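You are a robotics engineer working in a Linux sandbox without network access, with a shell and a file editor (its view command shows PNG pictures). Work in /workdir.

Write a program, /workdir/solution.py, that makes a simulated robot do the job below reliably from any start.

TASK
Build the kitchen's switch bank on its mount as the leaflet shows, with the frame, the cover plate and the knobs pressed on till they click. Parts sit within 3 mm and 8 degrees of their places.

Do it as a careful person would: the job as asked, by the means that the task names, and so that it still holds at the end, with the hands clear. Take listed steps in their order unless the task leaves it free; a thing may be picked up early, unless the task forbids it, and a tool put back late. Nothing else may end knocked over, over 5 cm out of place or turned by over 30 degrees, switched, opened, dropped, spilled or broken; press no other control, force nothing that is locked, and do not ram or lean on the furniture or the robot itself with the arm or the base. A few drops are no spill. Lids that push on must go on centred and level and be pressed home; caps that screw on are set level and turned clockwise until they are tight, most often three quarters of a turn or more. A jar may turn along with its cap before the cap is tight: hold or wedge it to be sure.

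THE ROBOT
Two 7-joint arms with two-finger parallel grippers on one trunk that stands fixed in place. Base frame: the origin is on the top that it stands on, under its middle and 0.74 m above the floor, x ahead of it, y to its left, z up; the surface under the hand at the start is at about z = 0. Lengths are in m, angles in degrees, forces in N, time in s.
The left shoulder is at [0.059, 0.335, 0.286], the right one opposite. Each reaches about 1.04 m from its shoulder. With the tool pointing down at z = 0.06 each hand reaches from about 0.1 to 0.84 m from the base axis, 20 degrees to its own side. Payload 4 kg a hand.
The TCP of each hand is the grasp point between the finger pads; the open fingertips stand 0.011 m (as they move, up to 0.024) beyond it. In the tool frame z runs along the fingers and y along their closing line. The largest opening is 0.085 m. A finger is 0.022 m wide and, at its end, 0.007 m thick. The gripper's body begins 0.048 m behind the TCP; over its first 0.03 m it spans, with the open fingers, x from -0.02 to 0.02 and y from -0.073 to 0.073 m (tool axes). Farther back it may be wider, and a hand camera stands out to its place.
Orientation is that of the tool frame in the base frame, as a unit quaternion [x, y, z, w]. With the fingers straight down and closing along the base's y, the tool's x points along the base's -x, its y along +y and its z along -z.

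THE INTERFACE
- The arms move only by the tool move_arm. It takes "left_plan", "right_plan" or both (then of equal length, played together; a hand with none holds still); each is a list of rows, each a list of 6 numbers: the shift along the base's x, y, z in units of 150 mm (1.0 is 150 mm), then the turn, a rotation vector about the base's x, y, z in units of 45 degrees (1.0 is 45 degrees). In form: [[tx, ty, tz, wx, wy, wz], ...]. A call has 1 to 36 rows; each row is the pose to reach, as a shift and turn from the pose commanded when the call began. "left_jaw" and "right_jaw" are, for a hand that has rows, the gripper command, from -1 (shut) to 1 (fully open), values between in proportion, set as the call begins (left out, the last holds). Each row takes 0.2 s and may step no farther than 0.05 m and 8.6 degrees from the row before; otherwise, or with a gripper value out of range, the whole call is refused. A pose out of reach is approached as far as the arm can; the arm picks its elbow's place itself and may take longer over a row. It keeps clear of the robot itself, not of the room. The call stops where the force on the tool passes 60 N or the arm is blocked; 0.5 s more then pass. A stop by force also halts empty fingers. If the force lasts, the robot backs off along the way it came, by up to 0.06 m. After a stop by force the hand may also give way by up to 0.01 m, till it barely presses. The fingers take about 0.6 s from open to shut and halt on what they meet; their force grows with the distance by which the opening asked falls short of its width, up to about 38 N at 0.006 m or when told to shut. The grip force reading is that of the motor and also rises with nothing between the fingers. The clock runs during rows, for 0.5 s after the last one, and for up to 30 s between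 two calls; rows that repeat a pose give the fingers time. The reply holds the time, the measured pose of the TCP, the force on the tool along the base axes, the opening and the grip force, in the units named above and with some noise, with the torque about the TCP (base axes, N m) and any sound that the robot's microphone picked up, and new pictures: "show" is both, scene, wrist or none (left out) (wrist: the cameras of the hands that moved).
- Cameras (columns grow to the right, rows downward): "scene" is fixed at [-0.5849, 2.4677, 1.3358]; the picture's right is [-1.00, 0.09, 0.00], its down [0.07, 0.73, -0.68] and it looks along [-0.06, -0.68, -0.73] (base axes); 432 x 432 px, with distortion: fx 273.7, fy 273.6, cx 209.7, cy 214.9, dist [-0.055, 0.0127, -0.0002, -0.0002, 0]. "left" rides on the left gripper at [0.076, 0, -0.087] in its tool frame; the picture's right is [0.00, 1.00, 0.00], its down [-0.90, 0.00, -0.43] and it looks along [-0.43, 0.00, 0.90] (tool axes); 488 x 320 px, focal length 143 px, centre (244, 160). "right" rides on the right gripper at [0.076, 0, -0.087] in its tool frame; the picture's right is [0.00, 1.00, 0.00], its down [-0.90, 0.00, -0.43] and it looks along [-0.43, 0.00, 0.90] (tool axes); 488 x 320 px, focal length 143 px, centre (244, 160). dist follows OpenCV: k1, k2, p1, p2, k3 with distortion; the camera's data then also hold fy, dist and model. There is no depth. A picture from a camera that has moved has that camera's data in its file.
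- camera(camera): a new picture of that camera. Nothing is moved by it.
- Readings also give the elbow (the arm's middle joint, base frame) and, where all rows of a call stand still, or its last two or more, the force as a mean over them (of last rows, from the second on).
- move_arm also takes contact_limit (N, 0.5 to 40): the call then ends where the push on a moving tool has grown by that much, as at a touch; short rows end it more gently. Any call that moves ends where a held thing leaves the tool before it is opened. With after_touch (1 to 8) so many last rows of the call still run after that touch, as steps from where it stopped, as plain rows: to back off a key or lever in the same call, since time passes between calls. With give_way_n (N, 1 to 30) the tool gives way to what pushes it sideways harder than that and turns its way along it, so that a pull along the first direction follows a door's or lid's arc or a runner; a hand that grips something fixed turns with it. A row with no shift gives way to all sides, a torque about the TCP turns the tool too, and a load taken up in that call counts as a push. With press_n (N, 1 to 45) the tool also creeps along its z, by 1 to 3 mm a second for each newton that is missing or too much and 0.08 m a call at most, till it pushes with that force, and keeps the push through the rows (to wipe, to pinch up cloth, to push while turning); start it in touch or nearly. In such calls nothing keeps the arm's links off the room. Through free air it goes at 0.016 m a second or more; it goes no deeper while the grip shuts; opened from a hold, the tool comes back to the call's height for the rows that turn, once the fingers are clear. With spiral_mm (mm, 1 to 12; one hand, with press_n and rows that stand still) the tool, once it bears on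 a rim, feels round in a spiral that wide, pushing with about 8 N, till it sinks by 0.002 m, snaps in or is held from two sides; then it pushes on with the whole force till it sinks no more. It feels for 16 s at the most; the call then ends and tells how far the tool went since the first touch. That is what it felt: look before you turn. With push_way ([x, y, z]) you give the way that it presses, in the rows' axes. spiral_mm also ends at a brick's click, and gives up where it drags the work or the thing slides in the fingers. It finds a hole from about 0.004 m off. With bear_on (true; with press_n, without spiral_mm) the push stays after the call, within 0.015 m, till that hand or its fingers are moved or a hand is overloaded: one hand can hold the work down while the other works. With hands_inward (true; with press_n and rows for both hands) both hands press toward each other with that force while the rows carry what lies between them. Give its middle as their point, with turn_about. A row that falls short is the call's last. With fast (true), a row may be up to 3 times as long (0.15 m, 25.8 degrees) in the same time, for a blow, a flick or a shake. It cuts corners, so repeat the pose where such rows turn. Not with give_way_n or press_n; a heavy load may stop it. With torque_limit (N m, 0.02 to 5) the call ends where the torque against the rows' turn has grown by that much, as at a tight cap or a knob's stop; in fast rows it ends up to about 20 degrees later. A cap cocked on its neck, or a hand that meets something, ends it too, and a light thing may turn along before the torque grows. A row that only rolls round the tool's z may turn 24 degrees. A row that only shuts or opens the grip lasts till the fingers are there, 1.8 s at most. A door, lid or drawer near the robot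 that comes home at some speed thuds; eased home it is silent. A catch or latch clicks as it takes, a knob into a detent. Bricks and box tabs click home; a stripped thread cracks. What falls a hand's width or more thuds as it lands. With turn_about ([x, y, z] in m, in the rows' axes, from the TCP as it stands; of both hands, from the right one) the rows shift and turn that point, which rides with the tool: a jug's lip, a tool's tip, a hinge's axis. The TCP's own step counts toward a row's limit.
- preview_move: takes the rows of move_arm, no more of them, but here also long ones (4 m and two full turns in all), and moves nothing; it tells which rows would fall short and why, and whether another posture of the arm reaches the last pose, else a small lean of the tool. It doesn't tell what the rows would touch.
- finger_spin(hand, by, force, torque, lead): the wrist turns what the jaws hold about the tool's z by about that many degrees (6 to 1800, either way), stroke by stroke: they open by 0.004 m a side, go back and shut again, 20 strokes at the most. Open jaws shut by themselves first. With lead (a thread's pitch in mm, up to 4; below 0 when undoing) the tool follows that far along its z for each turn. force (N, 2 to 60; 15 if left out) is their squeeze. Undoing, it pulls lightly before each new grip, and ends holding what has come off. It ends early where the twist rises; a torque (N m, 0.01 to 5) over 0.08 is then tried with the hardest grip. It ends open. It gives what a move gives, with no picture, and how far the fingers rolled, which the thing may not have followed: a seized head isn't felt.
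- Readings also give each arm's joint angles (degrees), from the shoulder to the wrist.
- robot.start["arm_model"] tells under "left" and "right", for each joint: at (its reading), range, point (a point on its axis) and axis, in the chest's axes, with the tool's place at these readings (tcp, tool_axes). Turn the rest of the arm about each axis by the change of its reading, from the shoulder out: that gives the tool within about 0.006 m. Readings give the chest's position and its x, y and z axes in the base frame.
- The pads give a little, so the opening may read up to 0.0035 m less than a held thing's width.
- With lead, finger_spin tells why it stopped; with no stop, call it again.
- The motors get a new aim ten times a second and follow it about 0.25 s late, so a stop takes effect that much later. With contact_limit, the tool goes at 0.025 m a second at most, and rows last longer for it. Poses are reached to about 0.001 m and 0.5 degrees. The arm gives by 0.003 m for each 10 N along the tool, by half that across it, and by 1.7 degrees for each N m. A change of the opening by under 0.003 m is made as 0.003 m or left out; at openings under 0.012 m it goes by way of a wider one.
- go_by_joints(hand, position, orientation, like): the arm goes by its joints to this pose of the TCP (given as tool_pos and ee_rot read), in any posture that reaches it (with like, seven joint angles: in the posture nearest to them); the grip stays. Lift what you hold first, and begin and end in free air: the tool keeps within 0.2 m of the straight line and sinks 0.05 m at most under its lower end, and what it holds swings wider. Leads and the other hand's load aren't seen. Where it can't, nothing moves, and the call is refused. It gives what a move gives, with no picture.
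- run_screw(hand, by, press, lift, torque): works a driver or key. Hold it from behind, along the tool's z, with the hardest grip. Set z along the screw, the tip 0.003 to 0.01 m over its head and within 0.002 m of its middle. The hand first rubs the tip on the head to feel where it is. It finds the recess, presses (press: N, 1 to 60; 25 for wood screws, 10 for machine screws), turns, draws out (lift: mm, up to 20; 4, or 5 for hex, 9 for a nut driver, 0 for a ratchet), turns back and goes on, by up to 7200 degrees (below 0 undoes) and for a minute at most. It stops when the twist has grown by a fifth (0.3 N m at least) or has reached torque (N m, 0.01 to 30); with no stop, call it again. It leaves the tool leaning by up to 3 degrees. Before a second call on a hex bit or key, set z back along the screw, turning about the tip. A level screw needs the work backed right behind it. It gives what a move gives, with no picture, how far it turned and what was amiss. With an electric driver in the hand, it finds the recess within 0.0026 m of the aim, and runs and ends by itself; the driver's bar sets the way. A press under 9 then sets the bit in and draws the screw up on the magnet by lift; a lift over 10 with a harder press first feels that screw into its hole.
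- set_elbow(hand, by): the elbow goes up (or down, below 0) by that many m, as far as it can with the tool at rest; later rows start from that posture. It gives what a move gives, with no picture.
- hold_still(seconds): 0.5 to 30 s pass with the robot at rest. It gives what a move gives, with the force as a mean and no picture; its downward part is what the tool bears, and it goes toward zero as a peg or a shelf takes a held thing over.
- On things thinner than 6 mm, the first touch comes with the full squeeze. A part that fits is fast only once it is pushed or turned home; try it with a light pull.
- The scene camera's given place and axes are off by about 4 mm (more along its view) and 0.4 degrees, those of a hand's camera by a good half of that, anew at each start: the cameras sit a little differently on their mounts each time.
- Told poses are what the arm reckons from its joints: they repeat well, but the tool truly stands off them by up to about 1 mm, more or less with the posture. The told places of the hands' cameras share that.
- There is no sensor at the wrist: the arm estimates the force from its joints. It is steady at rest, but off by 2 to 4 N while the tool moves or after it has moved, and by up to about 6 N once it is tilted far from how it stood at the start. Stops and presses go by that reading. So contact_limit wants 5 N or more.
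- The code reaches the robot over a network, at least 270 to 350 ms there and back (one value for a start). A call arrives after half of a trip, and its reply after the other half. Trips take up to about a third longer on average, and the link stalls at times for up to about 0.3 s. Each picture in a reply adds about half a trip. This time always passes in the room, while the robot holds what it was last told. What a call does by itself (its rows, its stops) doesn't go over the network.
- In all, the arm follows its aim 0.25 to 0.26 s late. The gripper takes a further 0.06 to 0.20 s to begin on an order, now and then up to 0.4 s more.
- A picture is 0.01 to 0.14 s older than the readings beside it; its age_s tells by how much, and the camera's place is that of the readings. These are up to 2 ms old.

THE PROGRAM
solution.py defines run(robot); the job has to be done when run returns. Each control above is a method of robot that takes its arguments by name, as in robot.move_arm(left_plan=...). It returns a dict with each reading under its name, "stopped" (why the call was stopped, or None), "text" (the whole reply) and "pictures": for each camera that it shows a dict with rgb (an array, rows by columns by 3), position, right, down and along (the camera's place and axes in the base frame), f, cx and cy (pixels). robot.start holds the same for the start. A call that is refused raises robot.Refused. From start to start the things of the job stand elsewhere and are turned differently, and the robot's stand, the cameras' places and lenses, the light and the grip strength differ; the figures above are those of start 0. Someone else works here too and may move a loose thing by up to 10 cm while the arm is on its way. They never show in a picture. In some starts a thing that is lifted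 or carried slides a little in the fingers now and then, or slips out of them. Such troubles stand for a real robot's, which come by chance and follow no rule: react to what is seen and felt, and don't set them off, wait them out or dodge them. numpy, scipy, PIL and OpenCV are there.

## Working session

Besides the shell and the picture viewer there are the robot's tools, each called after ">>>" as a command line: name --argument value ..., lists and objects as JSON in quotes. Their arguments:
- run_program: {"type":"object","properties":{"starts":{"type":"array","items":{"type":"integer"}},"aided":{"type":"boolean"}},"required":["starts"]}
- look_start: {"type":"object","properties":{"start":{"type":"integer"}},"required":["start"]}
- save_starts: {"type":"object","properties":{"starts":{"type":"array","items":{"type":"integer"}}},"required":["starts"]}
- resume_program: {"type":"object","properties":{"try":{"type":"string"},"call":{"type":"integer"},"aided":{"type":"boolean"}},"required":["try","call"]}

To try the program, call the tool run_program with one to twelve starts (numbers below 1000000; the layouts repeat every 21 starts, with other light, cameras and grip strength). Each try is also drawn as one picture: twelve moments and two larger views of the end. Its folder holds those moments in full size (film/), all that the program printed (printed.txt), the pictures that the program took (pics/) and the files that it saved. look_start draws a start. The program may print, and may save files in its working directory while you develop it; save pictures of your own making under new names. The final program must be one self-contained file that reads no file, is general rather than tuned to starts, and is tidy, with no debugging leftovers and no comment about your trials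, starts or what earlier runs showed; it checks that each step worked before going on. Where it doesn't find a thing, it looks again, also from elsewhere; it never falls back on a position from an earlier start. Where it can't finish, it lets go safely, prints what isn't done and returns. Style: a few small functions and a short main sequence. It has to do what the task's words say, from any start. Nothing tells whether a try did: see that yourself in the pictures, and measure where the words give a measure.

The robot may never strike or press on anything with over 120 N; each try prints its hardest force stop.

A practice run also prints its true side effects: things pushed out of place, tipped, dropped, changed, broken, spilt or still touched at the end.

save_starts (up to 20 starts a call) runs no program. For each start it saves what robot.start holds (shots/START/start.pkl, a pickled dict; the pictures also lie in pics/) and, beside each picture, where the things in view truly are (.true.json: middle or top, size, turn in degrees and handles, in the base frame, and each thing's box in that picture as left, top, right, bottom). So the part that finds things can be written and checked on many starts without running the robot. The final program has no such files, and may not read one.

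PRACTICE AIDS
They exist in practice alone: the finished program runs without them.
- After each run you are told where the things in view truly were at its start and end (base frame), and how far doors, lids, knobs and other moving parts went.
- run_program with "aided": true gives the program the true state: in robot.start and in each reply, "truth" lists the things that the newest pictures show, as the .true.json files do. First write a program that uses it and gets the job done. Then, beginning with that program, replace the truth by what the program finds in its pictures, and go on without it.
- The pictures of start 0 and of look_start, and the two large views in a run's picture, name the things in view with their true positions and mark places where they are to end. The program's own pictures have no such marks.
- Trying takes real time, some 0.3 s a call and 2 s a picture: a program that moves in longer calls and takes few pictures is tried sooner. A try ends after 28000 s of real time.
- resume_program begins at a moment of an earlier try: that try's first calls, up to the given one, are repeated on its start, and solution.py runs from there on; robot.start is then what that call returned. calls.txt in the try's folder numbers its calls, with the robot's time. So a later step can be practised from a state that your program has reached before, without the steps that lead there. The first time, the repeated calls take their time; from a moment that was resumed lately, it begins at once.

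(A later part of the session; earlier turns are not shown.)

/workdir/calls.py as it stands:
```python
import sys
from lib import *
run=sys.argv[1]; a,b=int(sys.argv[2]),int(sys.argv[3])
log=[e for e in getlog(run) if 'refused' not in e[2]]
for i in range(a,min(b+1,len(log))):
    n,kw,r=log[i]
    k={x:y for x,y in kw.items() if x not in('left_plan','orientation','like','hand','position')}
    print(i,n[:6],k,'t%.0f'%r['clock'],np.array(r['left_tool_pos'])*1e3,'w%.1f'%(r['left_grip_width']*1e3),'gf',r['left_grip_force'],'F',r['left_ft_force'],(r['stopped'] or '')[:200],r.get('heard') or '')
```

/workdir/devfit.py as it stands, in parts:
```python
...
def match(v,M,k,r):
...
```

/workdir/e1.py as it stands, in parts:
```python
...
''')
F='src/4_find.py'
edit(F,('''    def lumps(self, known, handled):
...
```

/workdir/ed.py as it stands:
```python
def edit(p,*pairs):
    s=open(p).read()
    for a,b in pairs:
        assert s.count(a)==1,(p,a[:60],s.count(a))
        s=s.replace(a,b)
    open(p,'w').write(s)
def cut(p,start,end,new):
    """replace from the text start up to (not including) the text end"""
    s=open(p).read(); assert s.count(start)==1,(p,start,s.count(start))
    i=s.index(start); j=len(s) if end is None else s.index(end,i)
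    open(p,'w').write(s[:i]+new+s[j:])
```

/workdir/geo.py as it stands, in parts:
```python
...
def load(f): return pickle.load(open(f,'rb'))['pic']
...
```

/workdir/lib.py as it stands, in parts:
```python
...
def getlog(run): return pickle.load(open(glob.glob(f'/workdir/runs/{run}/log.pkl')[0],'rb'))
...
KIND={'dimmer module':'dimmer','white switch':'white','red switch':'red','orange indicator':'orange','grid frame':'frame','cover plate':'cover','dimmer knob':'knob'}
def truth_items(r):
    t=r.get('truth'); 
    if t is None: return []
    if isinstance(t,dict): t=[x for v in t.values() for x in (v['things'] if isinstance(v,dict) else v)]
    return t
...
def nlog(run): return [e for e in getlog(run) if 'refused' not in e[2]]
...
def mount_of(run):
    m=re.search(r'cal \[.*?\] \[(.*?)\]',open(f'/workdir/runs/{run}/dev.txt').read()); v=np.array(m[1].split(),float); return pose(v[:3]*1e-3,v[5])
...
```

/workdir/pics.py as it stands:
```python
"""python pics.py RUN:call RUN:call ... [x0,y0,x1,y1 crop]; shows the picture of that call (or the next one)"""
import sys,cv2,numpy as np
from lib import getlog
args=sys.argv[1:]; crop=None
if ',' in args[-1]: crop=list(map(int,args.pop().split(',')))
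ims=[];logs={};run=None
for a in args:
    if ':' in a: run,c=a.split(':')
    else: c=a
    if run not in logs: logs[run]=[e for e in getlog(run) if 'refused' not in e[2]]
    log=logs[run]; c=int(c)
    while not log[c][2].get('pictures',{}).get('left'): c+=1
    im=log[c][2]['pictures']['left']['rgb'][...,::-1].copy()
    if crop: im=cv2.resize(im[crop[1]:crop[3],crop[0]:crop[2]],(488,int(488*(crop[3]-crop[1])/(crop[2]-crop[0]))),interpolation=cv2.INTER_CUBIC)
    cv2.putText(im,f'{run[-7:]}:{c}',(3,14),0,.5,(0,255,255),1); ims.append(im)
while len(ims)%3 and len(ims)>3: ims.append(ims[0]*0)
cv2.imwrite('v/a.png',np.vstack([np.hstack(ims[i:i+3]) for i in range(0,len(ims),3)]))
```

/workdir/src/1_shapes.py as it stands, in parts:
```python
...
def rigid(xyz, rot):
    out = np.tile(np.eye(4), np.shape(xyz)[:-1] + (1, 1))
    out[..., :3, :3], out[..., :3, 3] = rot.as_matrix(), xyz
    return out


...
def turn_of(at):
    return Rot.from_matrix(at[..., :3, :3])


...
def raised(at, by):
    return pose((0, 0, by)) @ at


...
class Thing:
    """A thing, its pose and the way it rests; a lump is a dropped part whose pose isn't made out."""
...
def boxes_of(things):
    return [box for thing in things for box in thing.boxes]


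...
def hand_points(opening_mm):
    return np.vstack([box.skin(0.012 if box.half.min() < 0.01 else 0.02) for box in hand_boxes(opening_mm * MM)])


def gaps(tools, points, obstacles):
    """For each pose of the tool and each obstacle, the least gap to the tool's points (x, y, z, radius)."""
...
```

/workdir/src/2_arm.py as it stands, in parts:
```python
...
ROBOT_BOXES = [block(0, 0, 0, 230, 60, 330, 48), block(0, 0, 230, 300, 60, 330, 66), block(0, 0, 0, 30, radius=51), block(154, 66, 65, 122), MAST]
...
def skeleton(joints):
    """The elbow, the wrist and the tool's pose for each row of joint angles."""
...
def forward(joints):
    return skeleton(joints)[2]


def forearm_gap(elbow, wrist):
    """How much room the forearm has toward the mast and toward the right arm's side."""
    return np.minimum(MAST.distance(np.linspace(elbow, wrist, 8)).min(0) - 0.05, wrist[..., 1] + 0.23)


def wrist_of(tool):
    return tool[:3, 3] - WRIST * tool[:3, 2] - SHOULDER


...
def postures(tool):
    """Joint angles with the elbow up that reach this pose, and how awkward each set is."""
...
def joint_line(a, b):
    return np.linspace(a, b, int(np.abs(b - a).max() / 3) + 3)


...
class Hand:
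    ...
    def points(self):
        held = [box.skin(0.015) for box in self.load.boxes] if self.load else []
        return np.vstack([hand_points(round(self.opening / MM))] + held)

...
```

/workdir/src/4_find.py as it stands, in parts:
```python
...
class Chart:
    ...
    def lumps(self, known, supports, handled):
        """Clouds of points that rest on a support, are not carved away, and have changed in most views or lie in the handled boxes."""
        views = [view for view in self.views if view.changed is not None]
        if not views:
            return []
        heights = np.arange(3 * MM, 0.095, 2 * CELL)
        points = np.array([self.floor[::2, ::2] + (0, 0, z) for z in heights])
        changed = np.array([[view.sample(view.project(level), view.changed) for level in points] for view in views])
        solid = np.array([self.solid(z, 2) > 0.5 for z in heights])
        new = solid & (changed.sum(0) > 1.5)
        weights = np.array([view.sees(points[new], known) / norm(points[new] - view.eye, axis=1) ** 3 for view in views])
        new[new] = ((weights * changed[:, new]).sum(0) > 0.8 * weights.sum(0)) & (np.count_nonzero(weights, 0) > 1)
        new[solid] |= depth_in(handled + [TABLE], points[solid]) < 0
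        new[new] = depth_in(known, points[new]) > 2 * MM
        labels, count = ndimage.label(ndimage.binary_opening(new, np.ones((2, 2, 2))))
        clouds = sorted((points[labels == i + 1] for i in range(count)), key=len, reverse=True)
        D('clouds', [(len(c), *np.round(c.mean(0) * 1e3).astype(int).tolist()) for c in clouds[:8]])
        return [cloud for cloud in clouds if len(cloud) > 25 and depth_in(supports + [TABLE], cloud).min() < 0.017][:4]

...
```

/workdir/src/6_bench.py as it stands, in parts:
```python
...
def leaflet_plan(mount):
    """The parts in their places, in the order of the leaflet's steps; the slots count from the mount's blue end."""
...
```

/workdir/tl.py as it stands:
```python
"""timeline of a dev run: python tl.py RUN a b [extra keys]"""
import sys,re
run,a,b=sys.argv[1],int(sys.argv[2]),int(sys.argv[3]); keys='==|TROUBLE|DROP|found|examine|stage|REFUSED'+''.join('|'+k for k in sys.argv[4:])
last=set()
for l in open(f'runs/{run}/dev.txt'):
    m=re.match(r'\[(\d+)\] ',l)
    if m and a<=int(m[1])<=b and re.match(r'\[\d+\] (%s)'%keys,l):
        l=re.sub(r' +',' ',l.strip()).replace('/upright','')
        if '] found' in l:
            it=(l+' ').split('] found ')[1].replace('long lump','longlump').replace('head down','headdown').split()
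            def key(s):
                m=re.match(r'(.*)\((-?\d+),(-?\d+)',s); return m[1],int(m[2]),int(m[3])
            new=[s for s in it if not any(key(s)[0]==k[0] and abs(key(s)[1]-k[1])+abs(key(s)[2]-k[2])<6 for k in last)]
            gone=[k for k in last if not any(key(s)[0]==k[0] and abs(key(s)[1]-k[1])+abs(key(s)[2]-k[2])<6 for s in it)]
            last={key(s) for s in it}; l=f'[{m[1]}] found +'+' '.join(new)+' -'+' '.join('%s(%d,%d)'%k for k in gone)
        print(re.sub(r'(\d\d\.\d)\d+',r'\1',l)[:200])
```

View /workdir/v/a.png

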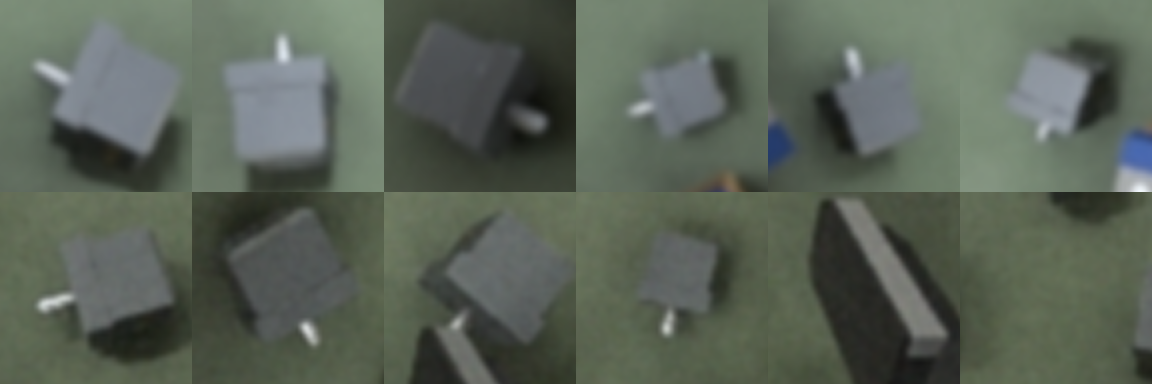

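```bash
cd /workdir; python - <<'E'
from ed import *
edit('src/4_find.py',('''        labels, count = ndimage.label(ndimage.binary_opening(new, np.ones((2, 2, 2))))
        clouds = sorted((points[labels == i + 1] for i in range(count)), key=len, reverse=True)
''','''        new = ndimage.binary_opening(new, np.ones((2, 2, 2)))
        labels, count = ndimage.label(ndimage.binary_dilation(new, iterations=2))
        clouds = sorted((points[new & (labels == i + 1)] for i in range(count)), key=len, reverse=True)
'''))
E
ls runs/023_start11 | head; python tl.py 023_start11 1300 3000 press insert spiral placed | grep -v "examine\|REFUSED" | cut -c1-190 | tail -50
```

```text
calls.txt
dev.txt
film
film.png
log.pkl
pics
printed.txt
solution.py
[1648] found +orange(280,549,131) -orange(249,601) lump(479,350)
[1648] == orange upright [280.4 549.2 -0. -0. -0. 130.7] width 0.032 lean 42.0 cost 1.9883
[1666] insert tcp [203.7 241.2 90.3] F [0.2, 0.7, -1.6] w 0.0319 off [-1.1 0.7 15.7] row 1 (left hand): F was asked; the commanded pose now lies on the row's line, as far along as the tool g
[1667] spiral tcp [204.4 239.1 72.5] F [1.2, 1.8, 1.4] w 0.0319 off [-0.4 -1.4 -2.1] row 11 (left hand): it sank and bears again, or is held from two sides; the commanded pose is now the mea
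[1676] placed [-1. 1. -1. 0. 0. -0.] 0.5088 0.4849 [([0.205, 0.249, 0.045], 89.0, 0)]
[1676] == cover upright [397.0 338. -0. 0. -0. 0.14] width 0.057 lean 41.9 cost 1.3912
[1690] insert tcp [204.7 347.6 67.7] F [-2.7, -0.5, 1.5] w 0.0569 off [-0.5 -0.2 1. ]
[1691] press tcp [205. 347.7 65.8] F [2.6, 2.4, 30.5] w 0.0571 off [-0.2 -0.1 -0.9] snap
[1700] == knob upright [375.4 124.3 -0. 0. -0. 0. ] width 0.021 lean 18.0 cost 3.404
[1714] insert tcp [204.7 437.5 91.1] F [-2.6, -1.7, 1.6] w 0.0209 off [ 0.1 -0.7 0.6] row 1 (left hand): F was asked; the commanded pose now lies on the row's line, as far along as the tool 
[1715] press tcp [204.6 437.8 86.7] F [-2.3, -2.4, 30.8] w 0.0209 off [ 0. -0.4 -3.8] snap
[1724] == knob upright [235.9 98.8 -0. 0. -0. 0. ] width 0.021 lean 18.0 cost 3.6802
[1736] DROP knob 0.8 [228.2 354.6 197.1]
[1736] TROUBLE dropped for practice
[1782] found +lump(222,357,0) -knob(375,124) knob(236,99) cover(397,338) orange(280,549)
[1782] stage upright [369.4 432.9 0. 0. 0. 0. ] lean -18.0
[1782] == lump upright [221.9 356.7 53. 0. 0. 0. ] width 0.036 lean -18.0 cost 4.1678
[1831] found +knob(373,427,0) -
[1831] == knob upright [373.0 426.8 -0. 0. -0. 0. ] width 0.021 lean 42.0 cost 3.7246
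[1845] insert tcp [209. 398.9 90. ] F [0.6, 2.0, 5.5] w 0.0209 off [-0.3 0.3 0.8]
[1846] press tcp [208.9 398.3 87.8] F [3.8, 0.3, 32.0] w 0.0209 off [-0.4 -0.3 -1.4] snap
[1857] == knob upright [118.6 148.7 -0. 0. -0. 0. ] width 0.021 lean 24.0 cost 4.2032
[1869] DROP knob 0.0 [118.3 135.3 133.6]
[1869] TROUBLE dropped for practice
[1911] found +knob/headdown(76,171,180) -knob(373,427) lump(225,357) knob(119,149)
[1911] stage flat [ 129.4 48.9 0. -0. -0. -135. ] lean -45.0
[1911] == knob head down [ 75.5 171.0 -0. 0. 0. 180. ] width 0.021 lean 48.0 cost 5.3618
[1927] TROUBLE no clear way for the arm
[1961] found +knob/headdown(250,73,180) -knob/headdown(76,171)
[1961] stage flat [321.4 120.9 0. 0. -0. 180. ] lean -45.0
[1961] == knob head down [250.2 73.3 0. 0. 0. 180. ] width 0.021 lean 48.0 cost 4.979
[2013] found +knob/flat(322,118,1) -knob/headdown(250,73)
[2013] stage upright [249.4 72.9 0. 0. 0. -45. ] lean -42.0
[2013] == knob flat [322.4 117.9 -0. -0. 0. 1. ] width 0.021 lean 45.0 cost 4.1947
[2026] TROUBLE it slipped out of the fingers
[2083] found +knob/flat(260,11,21) lump(264,-20,0) -knob/flat(322,118)
[2083] stage upright [297.4 96.9 0. 0. 0. 0. ] lean 48.0
[2083] == knob flat [260.1 10.7 -0. -0. 0. 20.9] width 0.021 lean -39.0 cost 2.6645
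[2088] TROUBLE it is no longer where it was
[2118] found + -lump(264,-20)
[2118] stage upright [297.4 96.9 0. 0. 0. -45. ] lean -42.0
[2118] == knob flat [259.4 10.1 -0. -0. 0. 10.7] width 0.021 lean 45.0 cost 3.4631
[2167] found +knob(297,97,0) -knob/flat(259,10)
[2167] == knob upright [297.5 97. -0. -0. -0. 0. ] width 0.021 lean 36.0 cost 3.9568
[2184] insert tcp [204.8 388.5 90.9] F [-3.3, -0.4, 0.9] w 0.0209 off [ 0. -0.3 0.8] row 1 (left hand): F was asked; the commanded pose now lies on the row's line, as far along as the tool g
[2185] press tcp [204.5 388.5 86.1] F [-1.7, 0.5, 29.2] w 0.0209 off [-0.3 -0.3 -4. ] snap
[2194] == knob upright [270.9 468.4 -0. 0. 0. -0. ] width 0.021 lean 24.0 cost 5.3013
[2211] insert tcp [206.9 362.7 91.5] F [-1.5, 0.0, 0.7] w 0.0209 off [ 0.1 -0.3 0.7]
[2212] press tcp [207.3 382.6 87.3] F [-10.3, 32.6, 29.9] w 0.0209 off [ 0.5 19.6 -3.5] pop
[2219] press top tcp [206.1 346.4 86.9] F [-5.7, -6.0, 12.4] w 0.0089 off [ -0.7 -16.6 -3.9]
```

```bash
cd /workdir; awk -F'[][]' '$2>=2194' runs/023_start11/dev.txt | grep -v "leaflet \[\|cover \[\|frame \[\|module \[" | sed 's/  */ /g' | cut -c1-230 | head -40; tail -5 runs/023_start11/printed.txt; python calls.py 023_start11 2208 2224 | cut -c1-330
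```

```text
[2194] == knob upright [270.98 468.4 -0. 0. 0. -0. ] width 0.021 lean 24.0 cost 5.3013
[2199] hover [-1.14 1.24 0. -0. -0. -0. ] 0.3799 [([0.271, 0.468, 0.007], 5.0, 0)]
[2200] down tcp [279.5 469.7 29.4] F [-1.6, 0.4, -0.7] w 0.0355 off [-0.4 0.1 0.2] 
[2201] shut tcp [279.8 469.8 29.2] F [-1.5, 0.4, -0.7] w 0.0209 off [-0.1 0.2 0. ] 
[2202] held0 [ 0.94 0.01 -0.03 0. -0. -0. ] 0.6273
[2207] ref [0.29 1.16 0.24 0.02 0.04 0.07] 0.8634 [([0.205, 0.354, 0.124], 80.0, 1)]
[2209] ref [0.08 1.02 0.27 0.04 0.04 0.08] 0.8587 [([0.204, 0.355, 0.087], 80.0, 1)]
[2211] insert tcp [206.9 362.7 91.5] F [-1.5, 0.0, 0.7] w 0.0209 off [ 0.1 -0.3 0.7] 
[2212] press tcp [207.3 382.6 87.3] F [-10.3, 32.6, 29.9] w 0.0209 off [ 0.5 19.6 -3.5] pop
[2219] press top tcp [206.1 346.4 86.9] F [-5.7, -6.0, 12.4] w 0.0089 off [ -0.7 -16.6 -3.9] 
[2237] real time 4376
knob: dropped for practice
knob: no clear way for the arm
knob: it slipped out of the fingers
knob: it is no longer where it was
The switch bank is built.
2208 move_a {'contact_limit': 10} t7676 [206.3 363.7 108.9] w20.9 gf 28.8 F [-2.9, -0.1, -0.6]  
2209 move_a {'show': 'wrist'} t7677 [206.4 363.8 109.1] w20.9 gf 28.9 F [-2.9, -0.2, -0.6]  
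2210 move_a {} t7678 [206.8 362.8 109. ] w20.9 gf 28.4 F [-3.1, 0.9, -1.0]  
2211 move_a {'contact_limit': 6} t7680 [206.9 362.7  91.5] w20.9 gf 28.5 F [-1.5, 0.0, 0.7]  
2212 move_a {'press_n': 30, 'push_way': (0, 0, -1)} t7683 [207.3 382.6  87.3] w20.9 gf 28.8 F [-10.3, 32.6, 29.9]  pop
2213 move_a {'left_jaw': -0.17647058823529405} t7685 [207.2 366.   84.9] w31.9 gf 11.7 F [-7.8, 5.2, 25.8]  snap
2214 move_a {} t7687 [206.7 343.3  98.5] w35.3 gf 0.0 F [-2.8, 0.4, -2.6]  
2215 move_a {'left_jaw': -0.788235294117647} t7689 [206.7 343.3  98.4] w8.9 gf 0.0 F [-2.8, 0.4, -2.6]  
2216 move_a {'contact_limit': 6} t7690 [207.4 344.3  94.5] w8.9 gf 0.0 F [-2.9, 0.4, -1.2]  
2217 move_a {'contact_limit': 6} t7692 [206.4 349.7  94.2] w8.9 gf 0.1 F [-4.1, -0.9, 0.3] stopped in row 1 (left hand): the force on the tool changed by as much as was asked; the commanded pose now lies on the row's line, as far along as the tool got 
2218 move_a {'contact_limit': 6} t7693 [206.5 349.6  94. ] w8.9 gf 0.2 F [-3.5, -1.3, 0.0] stopped in row 1 (left hand): the force on the tool changed by as much as was asked; the commanded pose now lies on the row's line, as far along as the tool got 
2219 move_a {'press_n': 38, 'push_way': (0, 0, -1)} t7694 [206.1 346.4  86.9] w8.9 gf 0.3 F [-5.7, -6.0, 12.4]  
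2220 move_a {} t7695 [206.  362.2 104.1] w8.9 gf 0.2 F [-2.6, -7.9, -0.3]  pop, pop
2221 move_a {'left_jaw': -0.17647058823529405} t7698 [205.4 360.9 103.9] w34.8 gf 0.2 F [-1.8, 1.1, -1.6]  
2222 move_a {'left_jaw': -0.08705882352941186} t7699 [205.4 360.9 103.9] w38.9 gf 0.1 F [-1.8, 1.1, -1.6]  
2223 move_a {} t7701 [207.6 366.3 159.2] w38.9 gf 0.0 F [-3.2, 0.0, -2.7]  
2224 move_a {'left_jaw': 1.0} t7703 [207.5 365.9 158.9] w85.2 gf 0.0 F [-3.5, 0.5, -2.1]  
```

```bash
cd /workdir; python - <<'E' | cut -c1-700
from lib import *
log=nlog('023_start11')
for n in (2206,2211,2212,2213,2214,2219,2220):
    r=log[n][2]; print(n,r['left_joint angles'],turn_of(rigid([0,0,0],Rot.from_quat(r['left_ee_rot']))).as_euler('ZYX',degrees=True),r['left_torque'], norm(wrist_of(rigid(r['left_tool_pos'],Rot.from_quat(r['left_ee_rot'])))))
print(log[2212][2]['text']); print(log[2219][2]['text'][:500])
E
cat remarks.py | head -20; python pics.py 023_start11:2209 023_start11:2226 023_start11:2229 2>&1 | tail -1
```

```text
2206 [22.8, 39.3, 96.0, 140.5, -36.2, 77.0, -152.4] [-105.08  -23.89  179.87] [-0.11, -0.51, 0.08] 0.2773479776199266
2211 [12.4, 46.0, 83.0, 145.0, -47.2, 69.9, -143.3] [-104.76  -23.96  179.89] [-0.04, -0.02, -0.05] 0.2525805694456359
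2212 [11.6, 46.4, 83.3, 144.1, -48.0, 68.1, -142.7] [-104.38  -21.32  179.06] [0.37, -0.05, -0.08] 0.25732040351797725
2213 [-15.3, 24.9, 34.0, 144.6, -36.1, 42.9, -173.3] [-104.61  -23.51 -179.95] [0.25, -0.47, 0.22] 0.2505401094263923
2214 [-14.2, 22.9, 33.7, 145.1, -35.7, 46.5, -174.8] [-105.15  -26.66 -178.83] [-0.18, -0.11, -0.21] 0.24787085948095497
2219 [-15.1, 25.6, 32.6, 145.2, -37.6, 44.5, -172.6] [-105.18  -26.43 -179.69] [-0.3, -0.29, 0.16] 0.24730036961106655
2220 [-8.2, 21.9, 43.1, 144.0, -33.6, 48.4, -174.4] [-104.82  -24.15 -179.49] [-0.24, -0.22, -0.01] 0.25519790213678323
clock: 7682.7
left_tool_pos: [0.2073, 0.3826, 0.0873]
left_ee_rot: [-0.601, 0.777, -0.107, -0.151]
left_ft_force: [-10.3, 32.6, 29.9]
left_mean force: [-7.32, 23.14, 27.53]
left_torque: [0.37, -0.05, -0.08]
left_grip_width: 0.0209
left_grip_force: 28.8
left_joint angles: [11.6, 46.4, 83.3, 144.1, -48.0, 68.1, -142.7]
left_elbow: [0.3652, 0.2789, 0.571]
right_tool_pos: [0.3596, -0.4203, 0.3794]
right_ee_rot: [0.0, 1.0, 0.0, 0.0]
right_ft_force: [-3.9, 0.7, -2.5]
right_mean force: [-3.92, 0.85, -2.39]
right_torque: [0.04, -0.37, 0.18]
right_grip_width: 0.0852
right_grip_force: 0.1
right_joint angles: [82.3, -21.0, 74.0, 94.9, 20.2, 91.1, 171.0]
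right_elbow: [0.05, -0.475, 0.6808]
left joints allow a turn about the tool's z of: [360.0, 0.0]
chest position: [-0.0002, 0.0, 0.2857]
chest axes: [[1.0, 0.0, 0.0002], [0.0, 1.0, 0.0004], [-0.0002, -0.0004, 1.0]]
heard: pop
clock: 7694.0
left_tool_pos: [0.2061, 0.3464, 0.0869]
left_ee_rot: [-0.592, 0.773, -0.141, -0.18]
left_ft_force: [-5.7, -6.0, 12.4]
left_mean force: [-4.76, -4.41, 9.14]
left_torque: [-0.3, -0.29, 0.16]
left_grip_width: 0.0089
left_grip_force: 0.3
left_joint angles: [-15.1, 25.6, 32.6, 145.2, -37.6, 44.5, -172.6]
left_elbow: [0.2368, 0.384, 0.6641]
left hand out of reach, approached as far as the arm can: row 2 (row 2: joint 4, 7 at its end (1 is at the shoulder); short by 0.0 m and 0.0 degrees)
import sys,glob,pickle,re
for pre in sys.argv[1:]:
  for d in sorted(glob.glob(f'runs/{pre}*')):
    try: log=[e for e in pickle.load(open(d+'/log.pkl','rb')) if 'refused' not in e[2]]
    except Exception as e: print(d,e); continue
    for i,(n,kw,r) in enumerate(log):
        for l in r['text'].split('\n'):
            if not re.match(r'(clock|left_|right_|chest|left joints allow|heard: snap|picture|truth|stopped in row \d+ \(left hand\): the force on the tool changed)',l) and 'spiral' not in l and l.strip():
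                print(d[5:],i,n[:6],[round(x*1e3) for x in r['left_tool_pos']],l[:170])
```

```bash
cd /workdir; python - <<'E' | cut -c1-200
from lib import *
log=nlog('023_start11')
def T(n): r=log[n][2]; return rigid(r['left_tool_pos'],Rot.from_quat(r['left_ee_rot']))
for n in range(2203,2212): print(n,log[n][0],log[n][2]['left_joint angles'],log[n][1].get('like') and np.round(log[n][1]['like']), round(norm(wrist_of(T(n))),4))
for t in (T(2206),T(2211),raised(T(2211),-.008)):
    q,c=postures(t); print(norm(wrist_of(t))); print(np.c_[q,c].round(1))
E
```

```text
2203 move_arm [1.4, 42.1, 33.8, 121.7, -15.3, 44.5, -137.7] None 0.3745
2204 move_arm [3.8, 35.6, 36.6, 120.5, -10.7, 51.5, -140.5] None 0.3817
2205 go_by_joints [5.6, 31.4, 39.0, 120.3, -8.7, 55.6, -142.2] [   5.   32.   38.  119.   -9.   55. -143.] 0.3827
2206 go_by_joints [22.8, 39.3, 96.0, 140.5, -36.2, 77.0, -152.4] [  20.   41.   92.  139.  -39.   77. -153.] 0.2773
2207 move_arm [22.7, 39.3, 95.9, 140.5, -36.1, 77.0, -152.5] None 0.2773
2208 move_arm [15.3, 44.0, 87.5, 143.8, -43.3, 72.3, -145.9] None 0.2594
2209 move_arm [15.4, 44.0, 87.6, 143.8, -43.3, 72.3, -145.9] None 0.2596
2210 move_arm [15.6, 44.0, 87.6, 143.8, -43.4, 72.3, -146.0] None 0.2592
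2211 move_arm [12.4, 46.0, 83.0, 145.0, -47.2, 69.9, -143.3] None 0.2526
0.2773479776199266
[[-100.9   41.1  -91.6  138.8   23.1   55.    95.     1.6]
 [-100.5   33.6  -84.6  138.8   16.2   51.6  106.8    1. ]
 [ -98.    26.3  -75.7  138.8    8.2   49.5  119.4    0.6]
 [ -91.1   19.3  -62.7  138.8   -0.4   48.8  132.6    0.2]
 [ -74.5   13.4  -40.1  138.8   -8.9   49.6  145.8    0.3]
 [ -40.4   10.7    0.   138.8  -16.8   51.9  158.4    2.3]
 [  19.8   33.6   84.6  138.8  -36.9   70.9 -160.9    3.9]
 [  20.2   41.1   91.6  138.8  -39.1   77.  -152.7    2.6]]
0.2525805694456359
[[-91.8  47.  -78.8 143.3  36.2  45.1  87.2   1.6]
 [-88.9  39.9 -70.  143.3  27.9  39.8  99.7   1. ]
 [-83.5  33.1 -59.  143.3  16.9  36.  114.7   0.6]
 [-74.4  27.3 -44.3 143.3   3.8  34.2 131.8   0.2]
 [-59.9  23.1 -24.5 143.3  -9.8  34.7 149.4   0.6]
 [-40.7  21.5   0.  143.3 -22.1  37.5 165.7   4.4]]
0.2498925702178483
[]
```

```bash
cd /workdir; python - <<'E' | cut -c1-220 | head -40
from lib import *
import collections
C=collections.defaultdict(list)
for d in sorted(glob.glob('runs/0[12]*/log.pkl')):
    run=d.split('/')[1]
    try: log=nlog(run)
    except Exception: continue
    for i,e in enumerate(log):
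        h=e[2].get('heard')
        if h: C[str(h)].append((run,i))
for k,v in C.items(): print(k,len(v),v[:6] if 'snap'!=k else '')
E
python tl.py 023_start9 1100 1500 | cut -c1-170 | head -30
```

```text
snap 192 
thud 15 [('014_start10', 138), ('014_start10', 210), ('014_start10', 228), ('014_start13', 125), ('014_start13', 197), ('014_start13', 215)]
thud, thud 2 [('014_start13', 144), ('014_start3', 207)]
pop 3 [('015_start2', 526), ('023_start11', 2212), ('023_start9', 858)]
pop, pop 1 [('023_start11', 2220)]
[1103] examine [544.6 423.5 42.6]
[1113] examine [539.6 329.0 14.3]
[1123] examine [-85.0 132.5 0. ]
[1133] REFUSED go_by_joints it found no way there; nothing moved
[1134] REFUSED go_by_joints it found no way there; nothing moved
[1134] REFUSED go_by_joints it found no way there; nothing moved
[1134] REFUSED go_by_joints it found no way there; nothing moved
[1134] REFUSED go_by_joints it found no way there; nothing moved
[1134] REFUSED go_by_joints it found no way there; nothing moved
[1134] REFUSED go_by_joints it found no way there; nothing moved
[1134] REFUSED go_by_joints it found no way there; nothing moved
[1136] REFUSED go_by_joints it found no way there; nothing moved
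[1136] REFUSED go_by_joints it found no way there; nothing moved
[1136] REFUSED go_by_joints it found no way there; nothing moved
[1136] REFUSED go_by_joints it found no way there; nothing moved
[1136] REFUSED go_by_joints it found no way there; nothing moved
[1136] REFUSED go_by_joints it found no way there; nothing moved
[1136] REFUSED go_by_joints it found no way there; nothing moved
[1136] REFUSED go_by_joints it found no way there; nothing moved
[1136] REFUSED go_by_joints it found no way there; nothing moved
[1136] REFUSED go_by_joints it found no way there; nothing moved
[1136] REFUSED go_by_joints it found no way there; nothing moved
[1136] REFUSED go_by_joints it found no way there; nothing moved
[1136] REFUSED go_by_joints it found no way there; nothing moved
[1136] REFUSED go_by_joints it found no way there; nothing moved
[1136] REFUSED go_by_joints it found no way there; nothing moved
[1136] REFUSED go_by_joints it found no way there; nothing moved
[1136] REFUSED go_by_joints it found no way there; nothing moved
[1136] REFUSED go_by_joints it found no way there; nothing moved
[1136] REFUSED go_by_joints it found no way there; nothing movedException ignored on flushing sys.stdout:
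BrokenPipeError: [Errno 32] Broken pipe
```

```bash
cd /workdir; python tl.py 023_start9 760 900 down shut held0 insert spiral press placed clouds lump 2>/dev/null| grep -v REFUSED | cut -c1-190 | head -30; python calls.py 023_start9 853 861 | cut -c1-200; python tl.py 015_start2 490 540 down shut press insert 2>/dev/null | cut -c1-170
```

```text
[763] lump 636 [577.6 413.7 80.8] [554.9 372.5 59. ] [590.9 484.5 91. ]
[763] examine [ 46.9 -115.4 0. ]
[768] examine [-85.0 132.5 0. ]
[780] found +leaflet(537,306,-1) cover(466,347,1) lump(548,308,0) lump(547,172,0) lump(543,433,0) lump(578,414,0) orange(318,520,40) knob(170,163,0) knob(428,132,0) knob(478,159,-0) knob(187
[780] stage upright [370.9 216.5 0. 0. 0. 90. ] lean 54.0
[780] == lump upright [547.1 172.4 17. 0. 0. 0. ] width 0.036 lean 54.0 cost 10.7
[784] TROUBLE no clear way for the arm
[810] clouds [(4305, 544, 306, 60), (2603, 545, 172, 50), (1785, 541, 431, 38), (674, 578, 412, 80), (558, 574, 196, 80), (183, 579, 307, 85), (162, 522, 236, 79), (140, 644, 539, 23)]
[810] lump 4305 [543.8 305.9 60.3] [510.9 244.5 15. ] [578.9 364.5 91. ]
[810] examine [543.8 305.9 60.3]
[817] lump 2603 [545. 171.9 50.1 ] [518.9 108.5 7. ] [566.9 228.5 91. ]
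[817] examine [545. 171.9 50.1 ]
[825] lump 1785 [540.8 431.3 38.2] [518.9 372.5 7. ] [566.9 508.5 87. ]
[825] examine [540.8 431.3 38.2]
[835] lump 674 [577.5 412.4 80.4] [554.9 372.5 59. ] [590.9 484.5 91. ]
[835] examine [-85.0 132.5 0. ]
[850] examine [ -7.09 330.5 0. ]
[865] found +lump(544,306,0) knob/flat(539,178,177) -knob(187,403) lump(548,308) lump(547,172)
[865] stage upright [370.9 216.5 0. 0. 0. 0. ] lean -42.0
[865] == knob flat [539.3 178.1 0. -0. 0. 177.0] width 0.021 lean 45.0 cost 6.4816
[872] TROUBLE it is no longer where it was
[899] clouds [(4234, 544, 306, 60), (2602, 545, 172, 50), (1745, 542, 432, 40), (669, 578, 414, 81), (294, 574, 177, 80), (260, 574, 218, 81), (200, 521, 234, 77), (186, 579, 308, 85)]
[899] lump 4234 [544.3 306.3 60.4] [510.9 244.5 15. ] [578.9 364.5 91. ]
[899] examine [544.3 306.3 60.4]
853 go_by_ {} t3032 [-227.8 -105.2  193.3] w85.1 gf 0.0 F [0.5, -1.0, -4.6]  
854 go_by_ {} t3056 [257.1  67.9 127. ] w85.1 gf 0.0 F [0.7, -0.6, -3.3]  
855 go_by_ {} t3060 [211.7 354.8 118.2] w85.1 gf 0.2 F [0.1, -2.2, -2.2]  
856 go_by_ {} t3061 [201.9 339.   80.3] w85.1 gf 0.0 F [2.7, -1.1, -1.1]  
857 move_a {'show': 'wrist'} t3062 [201.8 339.   80.2] w85.1 gf 0.0 F [2.8, -1.7, -1.1]  
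858 go_by_ {} t3068 [-62.9 444.3 119. ] w85.1 gf 0.1 F [2.3, -0.2, -1.1]  pop
859 go_by_ {} t3070 [-74.5 444.8  91.2] w85.1 gf 0.0 F [1.9, -1.9, -0.1]  
860 move_a {'show': 'wrist'} t3071 [-74.2 444.8  91.4] w85.1 gf 0.0 F [1.9, -2.0, -0.2]  
861 go_by_ {} t3082 [-89.  413.8 153.1] w85.1 gf 0.1 F [0.9, -0.2, -2.6]  
[491] DROP white 0.8 [241.9 298.2 182.3]
[491] TROUBLE dropped for practice
[523] found +leaflet(616,208,-1) cover(405,224,4) white(275,250,-1) red(307,466,81) orange(102,519,36) knob(102,144,0) knob(62,206,0) knob(286,67,0) knob(85,17,0) -
[523] == white upright [274.5 250.1 -0. -0. 0. -1.3 ] width 0.032 lean 24.0 cost 10.8
[527] TROUBLE the arm was stopped on its way
```

```bash
cd /workdir; python - <<'E' | cut -c1-250
from lib import *
run='023_start9'; log=nlog(run); M=mount_of(run)
plan=leaflet_plan(M); built=[Thing('mount',M)]+plan[:8]
for n in (854,855,856,858):
    a=np.array(log[n-1][2]['left_joint angles']); b=np.array(log[n][1]['like']); got=np.array(log[n][2]['left_joint angles'])
    print(n,a,b.round(),got)
    for bb in (b,got):
        T=forward(joint_line(a,bb)); g=gaps(T,hand_points(85),boxes_of(built)); print((g.min(1)*1e3).round()[::2])
    print([l for l in log[n][2]['text'].split('\n') if not re.match('clock|left_|right_|chest|truth',l)])
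for n in (852,857,860):
    print(n,[(t['name'],t['centre'],t['tilt']) for t in truth_items(log[n][2]) if t['name'] in KIND and abs(t['centre'][0]-M[0,3])<.06][:9])
E
python tl.py 015_start2 520 530 hover 2>/dev/null | cut -c1-170;  python calls.py 015_start2 523 528 | cut -c1-300
```

```text
854 [ 131.5   39.1    1.5   73.1   12.    75.4 -146.6] [  78.   38.   27.  100.   -5.   71. -147.] [  78.1   37.6   27.4  101.    -5.3   70.7 -146.6]
[50. 50. 50. 50. 50. 50. 50. 50. 50. 50.]
[50. 50. 50. 50. 50. 50. 50. 50. 50. 50.]
[]
855 [  78.1   37.6   27.4  101.    -5.3   70.7 -146.6] [  25.   38.   52.  128.  -23.   66. -147.] [  25.7   36.4   54.3  128.9  -21.9   65.7 -146.9]
[131.  97.  74.  68.  64.  55.  45.  34.  35.  43.]
[131.  97.  75.  70.  65.  56.  47.  39.  43.  52.]
[]
856 [  25.7   36.4   54.3  128.9  -21.9   65.7 -146.9] [  23.   43.   47.  131.  -28.   59. -147.] [  24.1   41.8   48.4  131.8  -27.6   59.6 -146.1]
[54. 35. 22.]
[54. 40. 32.]
[]
858 [  24.    41.7   48.5  131.9  -27.6   59.5 -146. ] [ -87.   21.   56.  138.  -17.   45. -146.] [ -84.2   20.1   60.8  139.8  -15.9   45.5 -145.2]
[ 32.  31.  31.  33.  36.  41.  43.  46.  53.  61.  73.  86. 101. 117. 134. 152. 169. 186. 203. 220.]
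[ 32.  32.  32.  35.  39.  43.  46.  51.  59.  69.  81.  95. 110. 127. 144. 161. 178. 194. 210. 225.]
['heard: pop']
852 [('dimmer module', [0.255, 0.431, 0.048], 0), ('dimmer module', [0.255, 0.379, 0.048], 0), ('white switch', [0.256, 0.328, 0.045], 0), ('white switch', [0.255, 0.301, 0.045], 0), ('grid frame', [0.255, 0.34, 0.044], 0)]
857 [('dimmer module', [0.255, 0.405, 0.048], 0), ('dimmer module', [0.255, 0.431, 0.048], 0), ('dimmer module', [0.255, 0.353, 0.048], 0), ('dimmer module', [0.255, 0.379, 0.048], 0), ('white switch', [0.256, 0.328, 0.045], 0), ('white switch', [0.2
860 [('dimmer module', [0.255, 0.431, 0.049], 0), ('dimmer module', [0.255, 0.379, 0.049], 0), ('white switch', [0.255, 0.327, 0.046], 0), ('white switch', [0.254, 0.3, 0.046], 0), ('grid frame', [0.255, 0.34, 0.045], 0)]
[523] found +leaflet(616,208,-1) cover(405,224,4) white(275,250,-1) red(307,466,81) orange(102,519,36) knob(102,144,0) knob(62,206,0) knob(286,67,0) knob(85,17,0) -
[523] == white upright [274.5 250.1 -0. -0. 0. -1.3 ] width 0.032 lean 24.0 cost 10.8
[527] TROUBLE the arm was stopped on its way
523 move_a {'show': 'wrist'} t1617 [244.5 153.8  69. ] w85.2 gf 0.1 F [1.2, 0.0, 2.5]  
524 move_a {'left_jaw': 0.08235294117647052} t1631 [244.5 153.9  69. ] w46.4 gf 0.0 F [1.0, 0.0, 2.2]  
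525 go_by_ {} t1633 [250.8 144.4  82. ] w46.4 gf 0.1 F [0.5, 0.2, 1.8]  
526 go_by_ {} t1638 [191.2 212.9  77.9] w56.8 gf 0.1 F [-2.3, 5.4, 12.3] stopped (left hand): the force on the tool passed its limit at 73 N (the readings are from after the stop); the commanded pose is now the measured one pop
527 move_a {} t1639 [193.9 209.4 105. ] w48.0 gf 0.3 F [0.4, -0.9, -0.6]  
528 move_a {'left_jaw': 1.0} t1641 [193.7 209.4 105.1] w84.8 gf 0.0 F [0.4, -1.8, -0.6]  
```

```bash
cd /workdir; cat > t_dur.py <<'E'
from lib import *
out=[]
for d in sorted(glob.glob('runs/02*/log.pkl')+glob.glob('runs/015*/log.pkl')):
    run=d.split('/')[1]; n=0; prev=None
    for name,kw,r in getlog(run):
        if 'refused' in r: prev='ref'; continue
        if name=='go_by_joints' and prev!='ref': out.append((run,n,q,np.array(kw['like']),np.array(r['left_joint angles']),w,r['clock']-t,prev))
        n+=1; q=np.array(r['left_joint angles']); w=r['left_grip_width']; t=r['clock']; prev=name
pickle.dump(out,open('dur.pk','wb'))
D_=np.array([np.abs(o[4]-o[2]).max() for o in out]); T=np.array([o[6] for o in out]); P=np.array([o[7]=='go_by_joints' for o in out])
for a in range(0,170,10):
    m=(D_>=a)&(D_<a+10)
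    print(a,(m&P).sum(),np.percentile(T[m&P],[0,10,50,90,97,100]) if (m&P).any() else '',m.sum(),np.percentile(T[m],[0,10,50,90]) if m.any() else '')
E
OMP_NUM_THREADS=1 timeout 550 python t_dur.py | cut -c1-200; head -c 1500 runs/023_start9/calls.txt | head -8 | cut -c1-200
```

```text
0 421 [0.9 1.2 1.3 1.5 1.5 2.4] 1130 [0.9  1.2  1.5  2.71]
10 352 [1.4 1.5 1.7 1.9 2.  2.6] 926 [1.4 1.6 1.9 3. ]
20 136 [1.9 2.  2.2 2.4 2.5 2.8] 1336 [1.9 2.1 2.3 2.8]
30 96 [ 2.3   2.4   2.6   2.85  2.9  14.  ] 1170 [2.3 2.6 2.8 3.1]
40 139 [ 2.7   2.9   3.1   3.5   7.26 22.2 ] 828 [2.7 2.9 3.1 3.7]
50 131 [ 3.2  3.3  3.6  3.9  4.  10. ] 650 [3.2  3.5  3.8  4.21]
60 127 [ 3.6   3.8   4.    4.5   6.83 16.5 ] 421 [3.6 3.8 4.3 9.6]
70 107 [ 4.1  4.2  4.6  5.   5.1 11.6] 396 [4.1 4.3 4.9 5.2]
80 144 [4.5  4.63 5.2  5.5  5.6  8.2 ] 395 [4.5 4.8 5.3 5.6]
90 351 [5.  5.2 5.6 6.  6.  7. ] 601 [5.  5.1 5.8 6.1]
100 126 [ 5.4   5.65  6.2   6.5   6.6  10.7 ] 228 [ 5.4  5.7  6.4 11.3]
110 199 [5.9  6.58 6.9  7.   7.1  8.9 ] 321 [5.9 6.6 6.9 7.1]
120 584 [6.2  7.1  7.3  7.5  7.55 9.4 ] 863 [6.2 7.1 7.3 7.6]
130 626 [ 6.6  7.6  7.8  8.   8.1 20.4] 1037 [6.6 7.6 7.8 8.3]
140 474 [ 7.1  8.1  8.1  8.4  8.5 12.8] 654 [7.1 8.1 8.2 9.8]
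150 62 [7.7  8.5  8.7  8.99 9.15 9.9 ] 78 [7.7  8.5  8.7  9.19]
160 4 [9.   9.03 9.15 9.34 9.38 9.4 ] 4 [9.   9.03 9.15 9.34]
1 6.2 s move_arm
2 8.2 s go_by_joints
3 9.2 s move_arm
4 11.6 s go_by_joints
5 12.6 s move_arm
6 15.3 s go_by_joints
7 16.3 s move_arm
8 19.6 s go_by_joints
```

```bash
cd /workdir; python - <<'E' | cut -c1-250
from lib import *
for run,n in (('023_start9',858),('015_start2',526),('015_start2',525)):
    log=nlog(run); a=np.array(log[n-1][2]['left_joint angles']); b=np.array(log[n][1]['like']); got=np.array(log[n][2]['left_joint angles'])
    print(run,n,a,b.round(),got,log[n][2]['clock']-log[n-1][2]['clock'])
    T=forward(joint_line(a,b)); g=gaps(T,hand_points(round(log[n-1][2]['left_grip_width']*1e3)),ROBOT_BOXES); print((g.min(1)*1e3).round()[::2]); print((T[::4,:3,3]*1e3).round().tolist())
D_=pickle.load(open('dur.pk','rb'))
rows=[]
for o in D_:
    if o[7]=='go_by_joints':
        ex=o[6]-1.1-.048*np.abs(o[4]-o[2]).max()
        if ex>1.3:
            line=joint_line(o[2],o[3]); e,w,T=skeleton(line); g=gaps(T,hand_points(round(o[5]*1e3)),ROBOT_BOXES).min(0)
            print(o[0],o[1],round(ex,1),(g*1e3).round(),round(forearm_gap(e,w).min()*1e3),o[2].round(),o[4].round())
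E
```

```text
023_start9 858 [  24.    41.7   48.5  131.9  -27.6   59.5 -146. ] [ -87.   21.   56.  138.  -17.   45. -146.] [ -84.2   20.1   60.8  139.8  -15.9   45.5 -145.2] 6.400000000000091
[37. 36. 35. 35. 35. 34. 34. 33. 33. 32. 32. 31. 30. 30. 29. 29. 29. 28. 28. 28.]
[[193.0, 339.0, 87.0], [190.0, 373.0, 91.0], [178.0, 405.0, 94.0], [158.0, 434.0, 98.0], [132.0, 457.0, 101.0], [101.0, 474.0, 105.0], [66.0, 483.0, 108.0], [30.0, 484.0, 111.0], [-6.0, 477.0, 114.0], [-40.0, 461.0, 117.0]]
015_start2 526 [ 13.3  55.2 -66.2 116.1  48.2  77.1 146.3] [ 33.  49.  -3. 120.   5.  73.  -0.] [ 24.1  43.4 -35.1 122.3  24.1  62.2  63.8] 5.2999999999999545
[133. 134. 135. 135. 130. 124. 119. 117. 117. 109.  99.  89.  81.  72.  65.  59.  53.  49.  45.  41.  37.  33.  32.  31.  31.  33.]
[[256.0, 136.0, 73.0], [247.0, 160.0, 69.0], [238.0, 182.0, 68.0], [228.0, 202.0, 69.0], [219.0, 220.0, 71.0], [210.0, 236.0, 75.0], [202.0, 249.0, 79.0], [193.0, 260.0, 84.0], [185.0, 269.0, 89.0], [177.0, 276.0, 94.0], [171.0, 280.0, 98.0], [165.0,
015_start2 525 [ 13.2  56.3 -65.4 118.7  50.1  74.9 145.2] [ 12.  54. -68. 118.  47.  77. 146.] [ 13.3  55.2 -66.2 116.1  48.2  77.1 146.3] 1.7000000000000455
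[50. 50.]
[[250.0, 146.0, 59.0]]
015_start12 105 1.7 [50. 50. 50. 50. 50.] 611 [-43.  50.   1.  70.  -7.  84. -11.] [-74.  60. -37.  92. -15.  77. 135.]
015_start14 836 1.5 [50. 50. 50. 50. 50.] 497 [ -5.  38.  -1. 104.  -2.  73.  -2.] [-65.  50. -28.  99. -16.  69. 141.]
015_start14 980 2.0 [50. 50. 50. 50. 50.] 254 [  0.  30.   0. 106. -10.  70. -15.] [  62.   58.   38.  100.   19.   70. -135.]
023_start0 606 3.7 [50. 50. 77. 18.  0.] -74 [104.  38. -53.  99.  14.  73. 138.] [ 65.  52. -16.  71. -17.  82. 135.]
023_start11 1780 12.9 [191. 145.  50. 100. -23.] -63 [101.  32. -12.  80.  -5.  86. -19.] [ 145.    8.   -1.  110.    2.   72. -153.]
023_start11 1905 2.1 [120. 103.  95.  29.  29.] -77 [ 95.  55. -48.  51.  26.  92. 121.] [ 96.  44. -66. 120.  37.  81. 155.]
023_start11 1973 1.4 [50. 50. 50. 50. 50.] 363 [  6.  51. -28. 101. -12.  68. 141.] [ 21.  52.   1.  84. -16.  86. -13.]
023_start11 2129 1.4 [50. 50. 50. 50. 50.] 281 [  8.  50. -29. 100. -18.  64. 136.] [ 31.  50.  -0.  86. -11.  84. -10.]
023_start12 1095 7.2 [ 50.  50. 106.  67.  -4.] -68 [ 106.   44.   29.   81.  -11.   69. -127.] [ 156.   38.   29.   69.    2.  107. -158.]
023_start12 1160 2.5 [116.  83.  50.  94. -26.] -57 [ 81.  48. -52.  58.  27. 103. 151.] [ 87.  36. -82. 119.  31.  86. 155.]
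023_start12 1313 1.9 [50. 50. 50. 50. 50.] 457 [ 12.  40.  -0. 103.  -9.  76.  -8.] [-35.  61. -37.  84.  -1.  82. 138.]
023_start12 1378 1.7 [50. 50. 50. 50. 50.] 340 [ -8.  45.   1.  91. -22.  78. -26.] [  44.   42.   30.  105.   22.   69. -136.]
023_start12 1456 2.2 [50. 50. 50. 50. 50.] 418 [16. 47.  0. 91. 19. 80. 18.] [-38.  53. -40.  90.  -2.  84. 134.]
023_start12 2760 3.9 [116.  83.  50.  94. -26.] -55 [ 81.  48. -52.  57.  28. 104. 152.] [ 86.  36. -82. 119.  31.  86. 155.]
023_start12 2881 2.3 [149. 123. 104.  47. -25.] -62 [ 68.  53. -53.  74.  17.  86. 136.] [ 90.  34. -82. 118.  31.  66. 134.]
023_start12 2944 4.6 [208. 184.  98.  30.  -9.] -67 [ 99.  38. -16.  81.  10.  89.  -3.] [118.  45. -45.  98.  20.  91. 146.]
023_start4 938 2.8 [50. 50. 50. 87. 22.] -66 [148.  50. -16.  59.  32. 108. 163.] [ 58.  49. -68.  76.  52. 100. 163.]
023_start4 1487 11.1 [ 50.  50. 105.  47.  10.] -74 [  98.   53.   14.   61.    3.  107. -142.] [ 135.   53.  -12.   64.    2.  104. -146.]
023_start4 1508 1.8 [50. 50. 50. 50. 50.] 532 [-123.   52.  -26.   92.   -5.   77.  146.] [-80.  45.  -0.  92.  20.  83.  21.]
023_start6 765 2.3 [50. 50. 50. 50. 50.] 562 [-103.   46.   -2.   94.  -13.   80.  -13.] [ -55.   57.   37.   84.    0.   90. -139.]
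023_start6 853 1.7 [50. 50. 50. 50. 50.] 554 [ -63.   49.   25.   93.    7.   78. -146.] [-102.   44.   -0.   95.  -24.   79.  -25.]
023_start6 1018 2.1 [50. 50. 50. 50. 50.] 545 [-81.  45.   2.  93.  13.  82.  16.] [-123.   57.  -37.   90.   -6.   78.  133.]
023_start6 1192 6.9 [120.  94.  50.  68. -27.] -72 [ 104.   41.   13.   42.  -17.  105. -136.] [ 155.   23.   24.  117.    1.   76. -165.]
023_start6 1346 2.3 [ 50.  50. 102.  41.  19.] -70 [ 112.   35.   49.   92.  -15.   64. -136.] [ 158.   54.   12.   66.   12.   98. -142.]
023_start6 1404 5.6 [50. 50. 70. 16. 16.] -63 [  96.   38.   34.   92.  -19.   67. -133.] [ 158.   54.   11.   66.   12.   98. -142.]
023_start6 1471 8.4 [50. 50. 82. 30. 24.] -70 [99. 43. -4. 80. -6. 76.  1.] [114.  40. -31.  87.   0.  99. 132.]
023_start6 1544 5.3 [ 50.  50.  50. 118.  -1.] -63 [  99.   44.   13.   48.  -13.  105. -122.] [ 163.   36.   30.   89.   -7.   99. -158.]
023_start6 1604 1.7 [50. 50. 71. 16. 16.] -63 [  96.   38.   34.   92.  -19.   67. -133.] [ 157.   54.   11.   66.   12.   98. -143.]
023_start6 1619 9.2 [50. 50. 50. 50. 34.] -66 [ 148.   39.   14.   56.   21.  107. -133.] [ 103.   41.   15.   53.   15.  104. -129.]
023_start6 1834 12.4 [ 50.  50.  50. 118.  -2.] -64 [  99.   44.   14.   48.  -13.  105. -123.] [ 163.   36.   30.   89.   -7.   99. -158.]
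023_start9 541 5.6 [155. 139.  97.  30.  48.] -59 [ 99.  42. -15.  67.  13.  88.   9.] [109.  44. -48. 116.  27.  61. 142.]
023_start9 779 2.3 [155. 139.  97.  30.  48.] -59 [ 99.  42. -15.  67.  13.  88.   9.] [108.  44. -48. 116.  27.  60. 141.]
023_start9 936 4.5 [234. 215.  50.  82. -12.] -57 [110.  25.   3.  91.  10.  65.  -1.] [112.  26. -49. 104.  11.  66. 105.]
023_start9 960 6.3 [340. 320.  91.  55.  22.] -60 [140.  42. -33.  91.  15.  64. 116.] [ 86.  38. -14.  90.   7.  59. 129.]
023_start9 1026 4.1 [156. 140.  87.  24.  28.] -69 [100.  42. -13.  72.  -2.  83. 130.] [110.  50. -59. 115.  37.  68. 139.]
023_start9 1203 1.9 [234. 215.  50.  66.  -9.] -75 [ 94.  36.  -2.  78.   2.  86. -18.] [112.  26. -49. 104.  11.  66. 106.]
023_start9 1207 5.1 [50. 50. 74. 17. -2.] -75 [104.  39. -53.  99.  15.  73. 137.] [ 64.  51. -16.  72. -17.  81. 136.]
023_start9 1312 3.3 [192. 174.  87.  19. -12.] -66 [ 69.  48. -40.  58.  31. 106. 139.] [108.  44. -50. 109.  20.  65. 135.]
023_start9 1393 3.4 [50. 50. 75. 18. -2.] -73 [104.  38. -54.  99.  15.  73. 137.] [ 64.  51. -16.  71. -17.  82. 136.]
023_start9 1452 3.8 [340. 321.  69.  14.  25.] -72 [138.  48. -44.  82.  25.  78. 128.] [ 64.  48. -14.  74.  -8.  86. 129.]
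023_start9 1598 2.7 [155. 139.  96.  29.  47.] -59 [ 99.  42. -15.  66.  13.  88.   8.] [108.  44. -49. 116.  27.  61. 141.]
023_start9 1848 3.1 [155. 139.  96.  29.  47.] -59 [ 99.  42. -15.  67.  13.  88.   8.] [108.  44. -48. 116.  27.  61. 142.]
023_start9 1947 18.7 [249. 216.  82.  29.   1.] -75 [106.  40. -66.  98.  19.  81. 128.] [ 64.  51. -17.  72. -16.  81. 135.]
```

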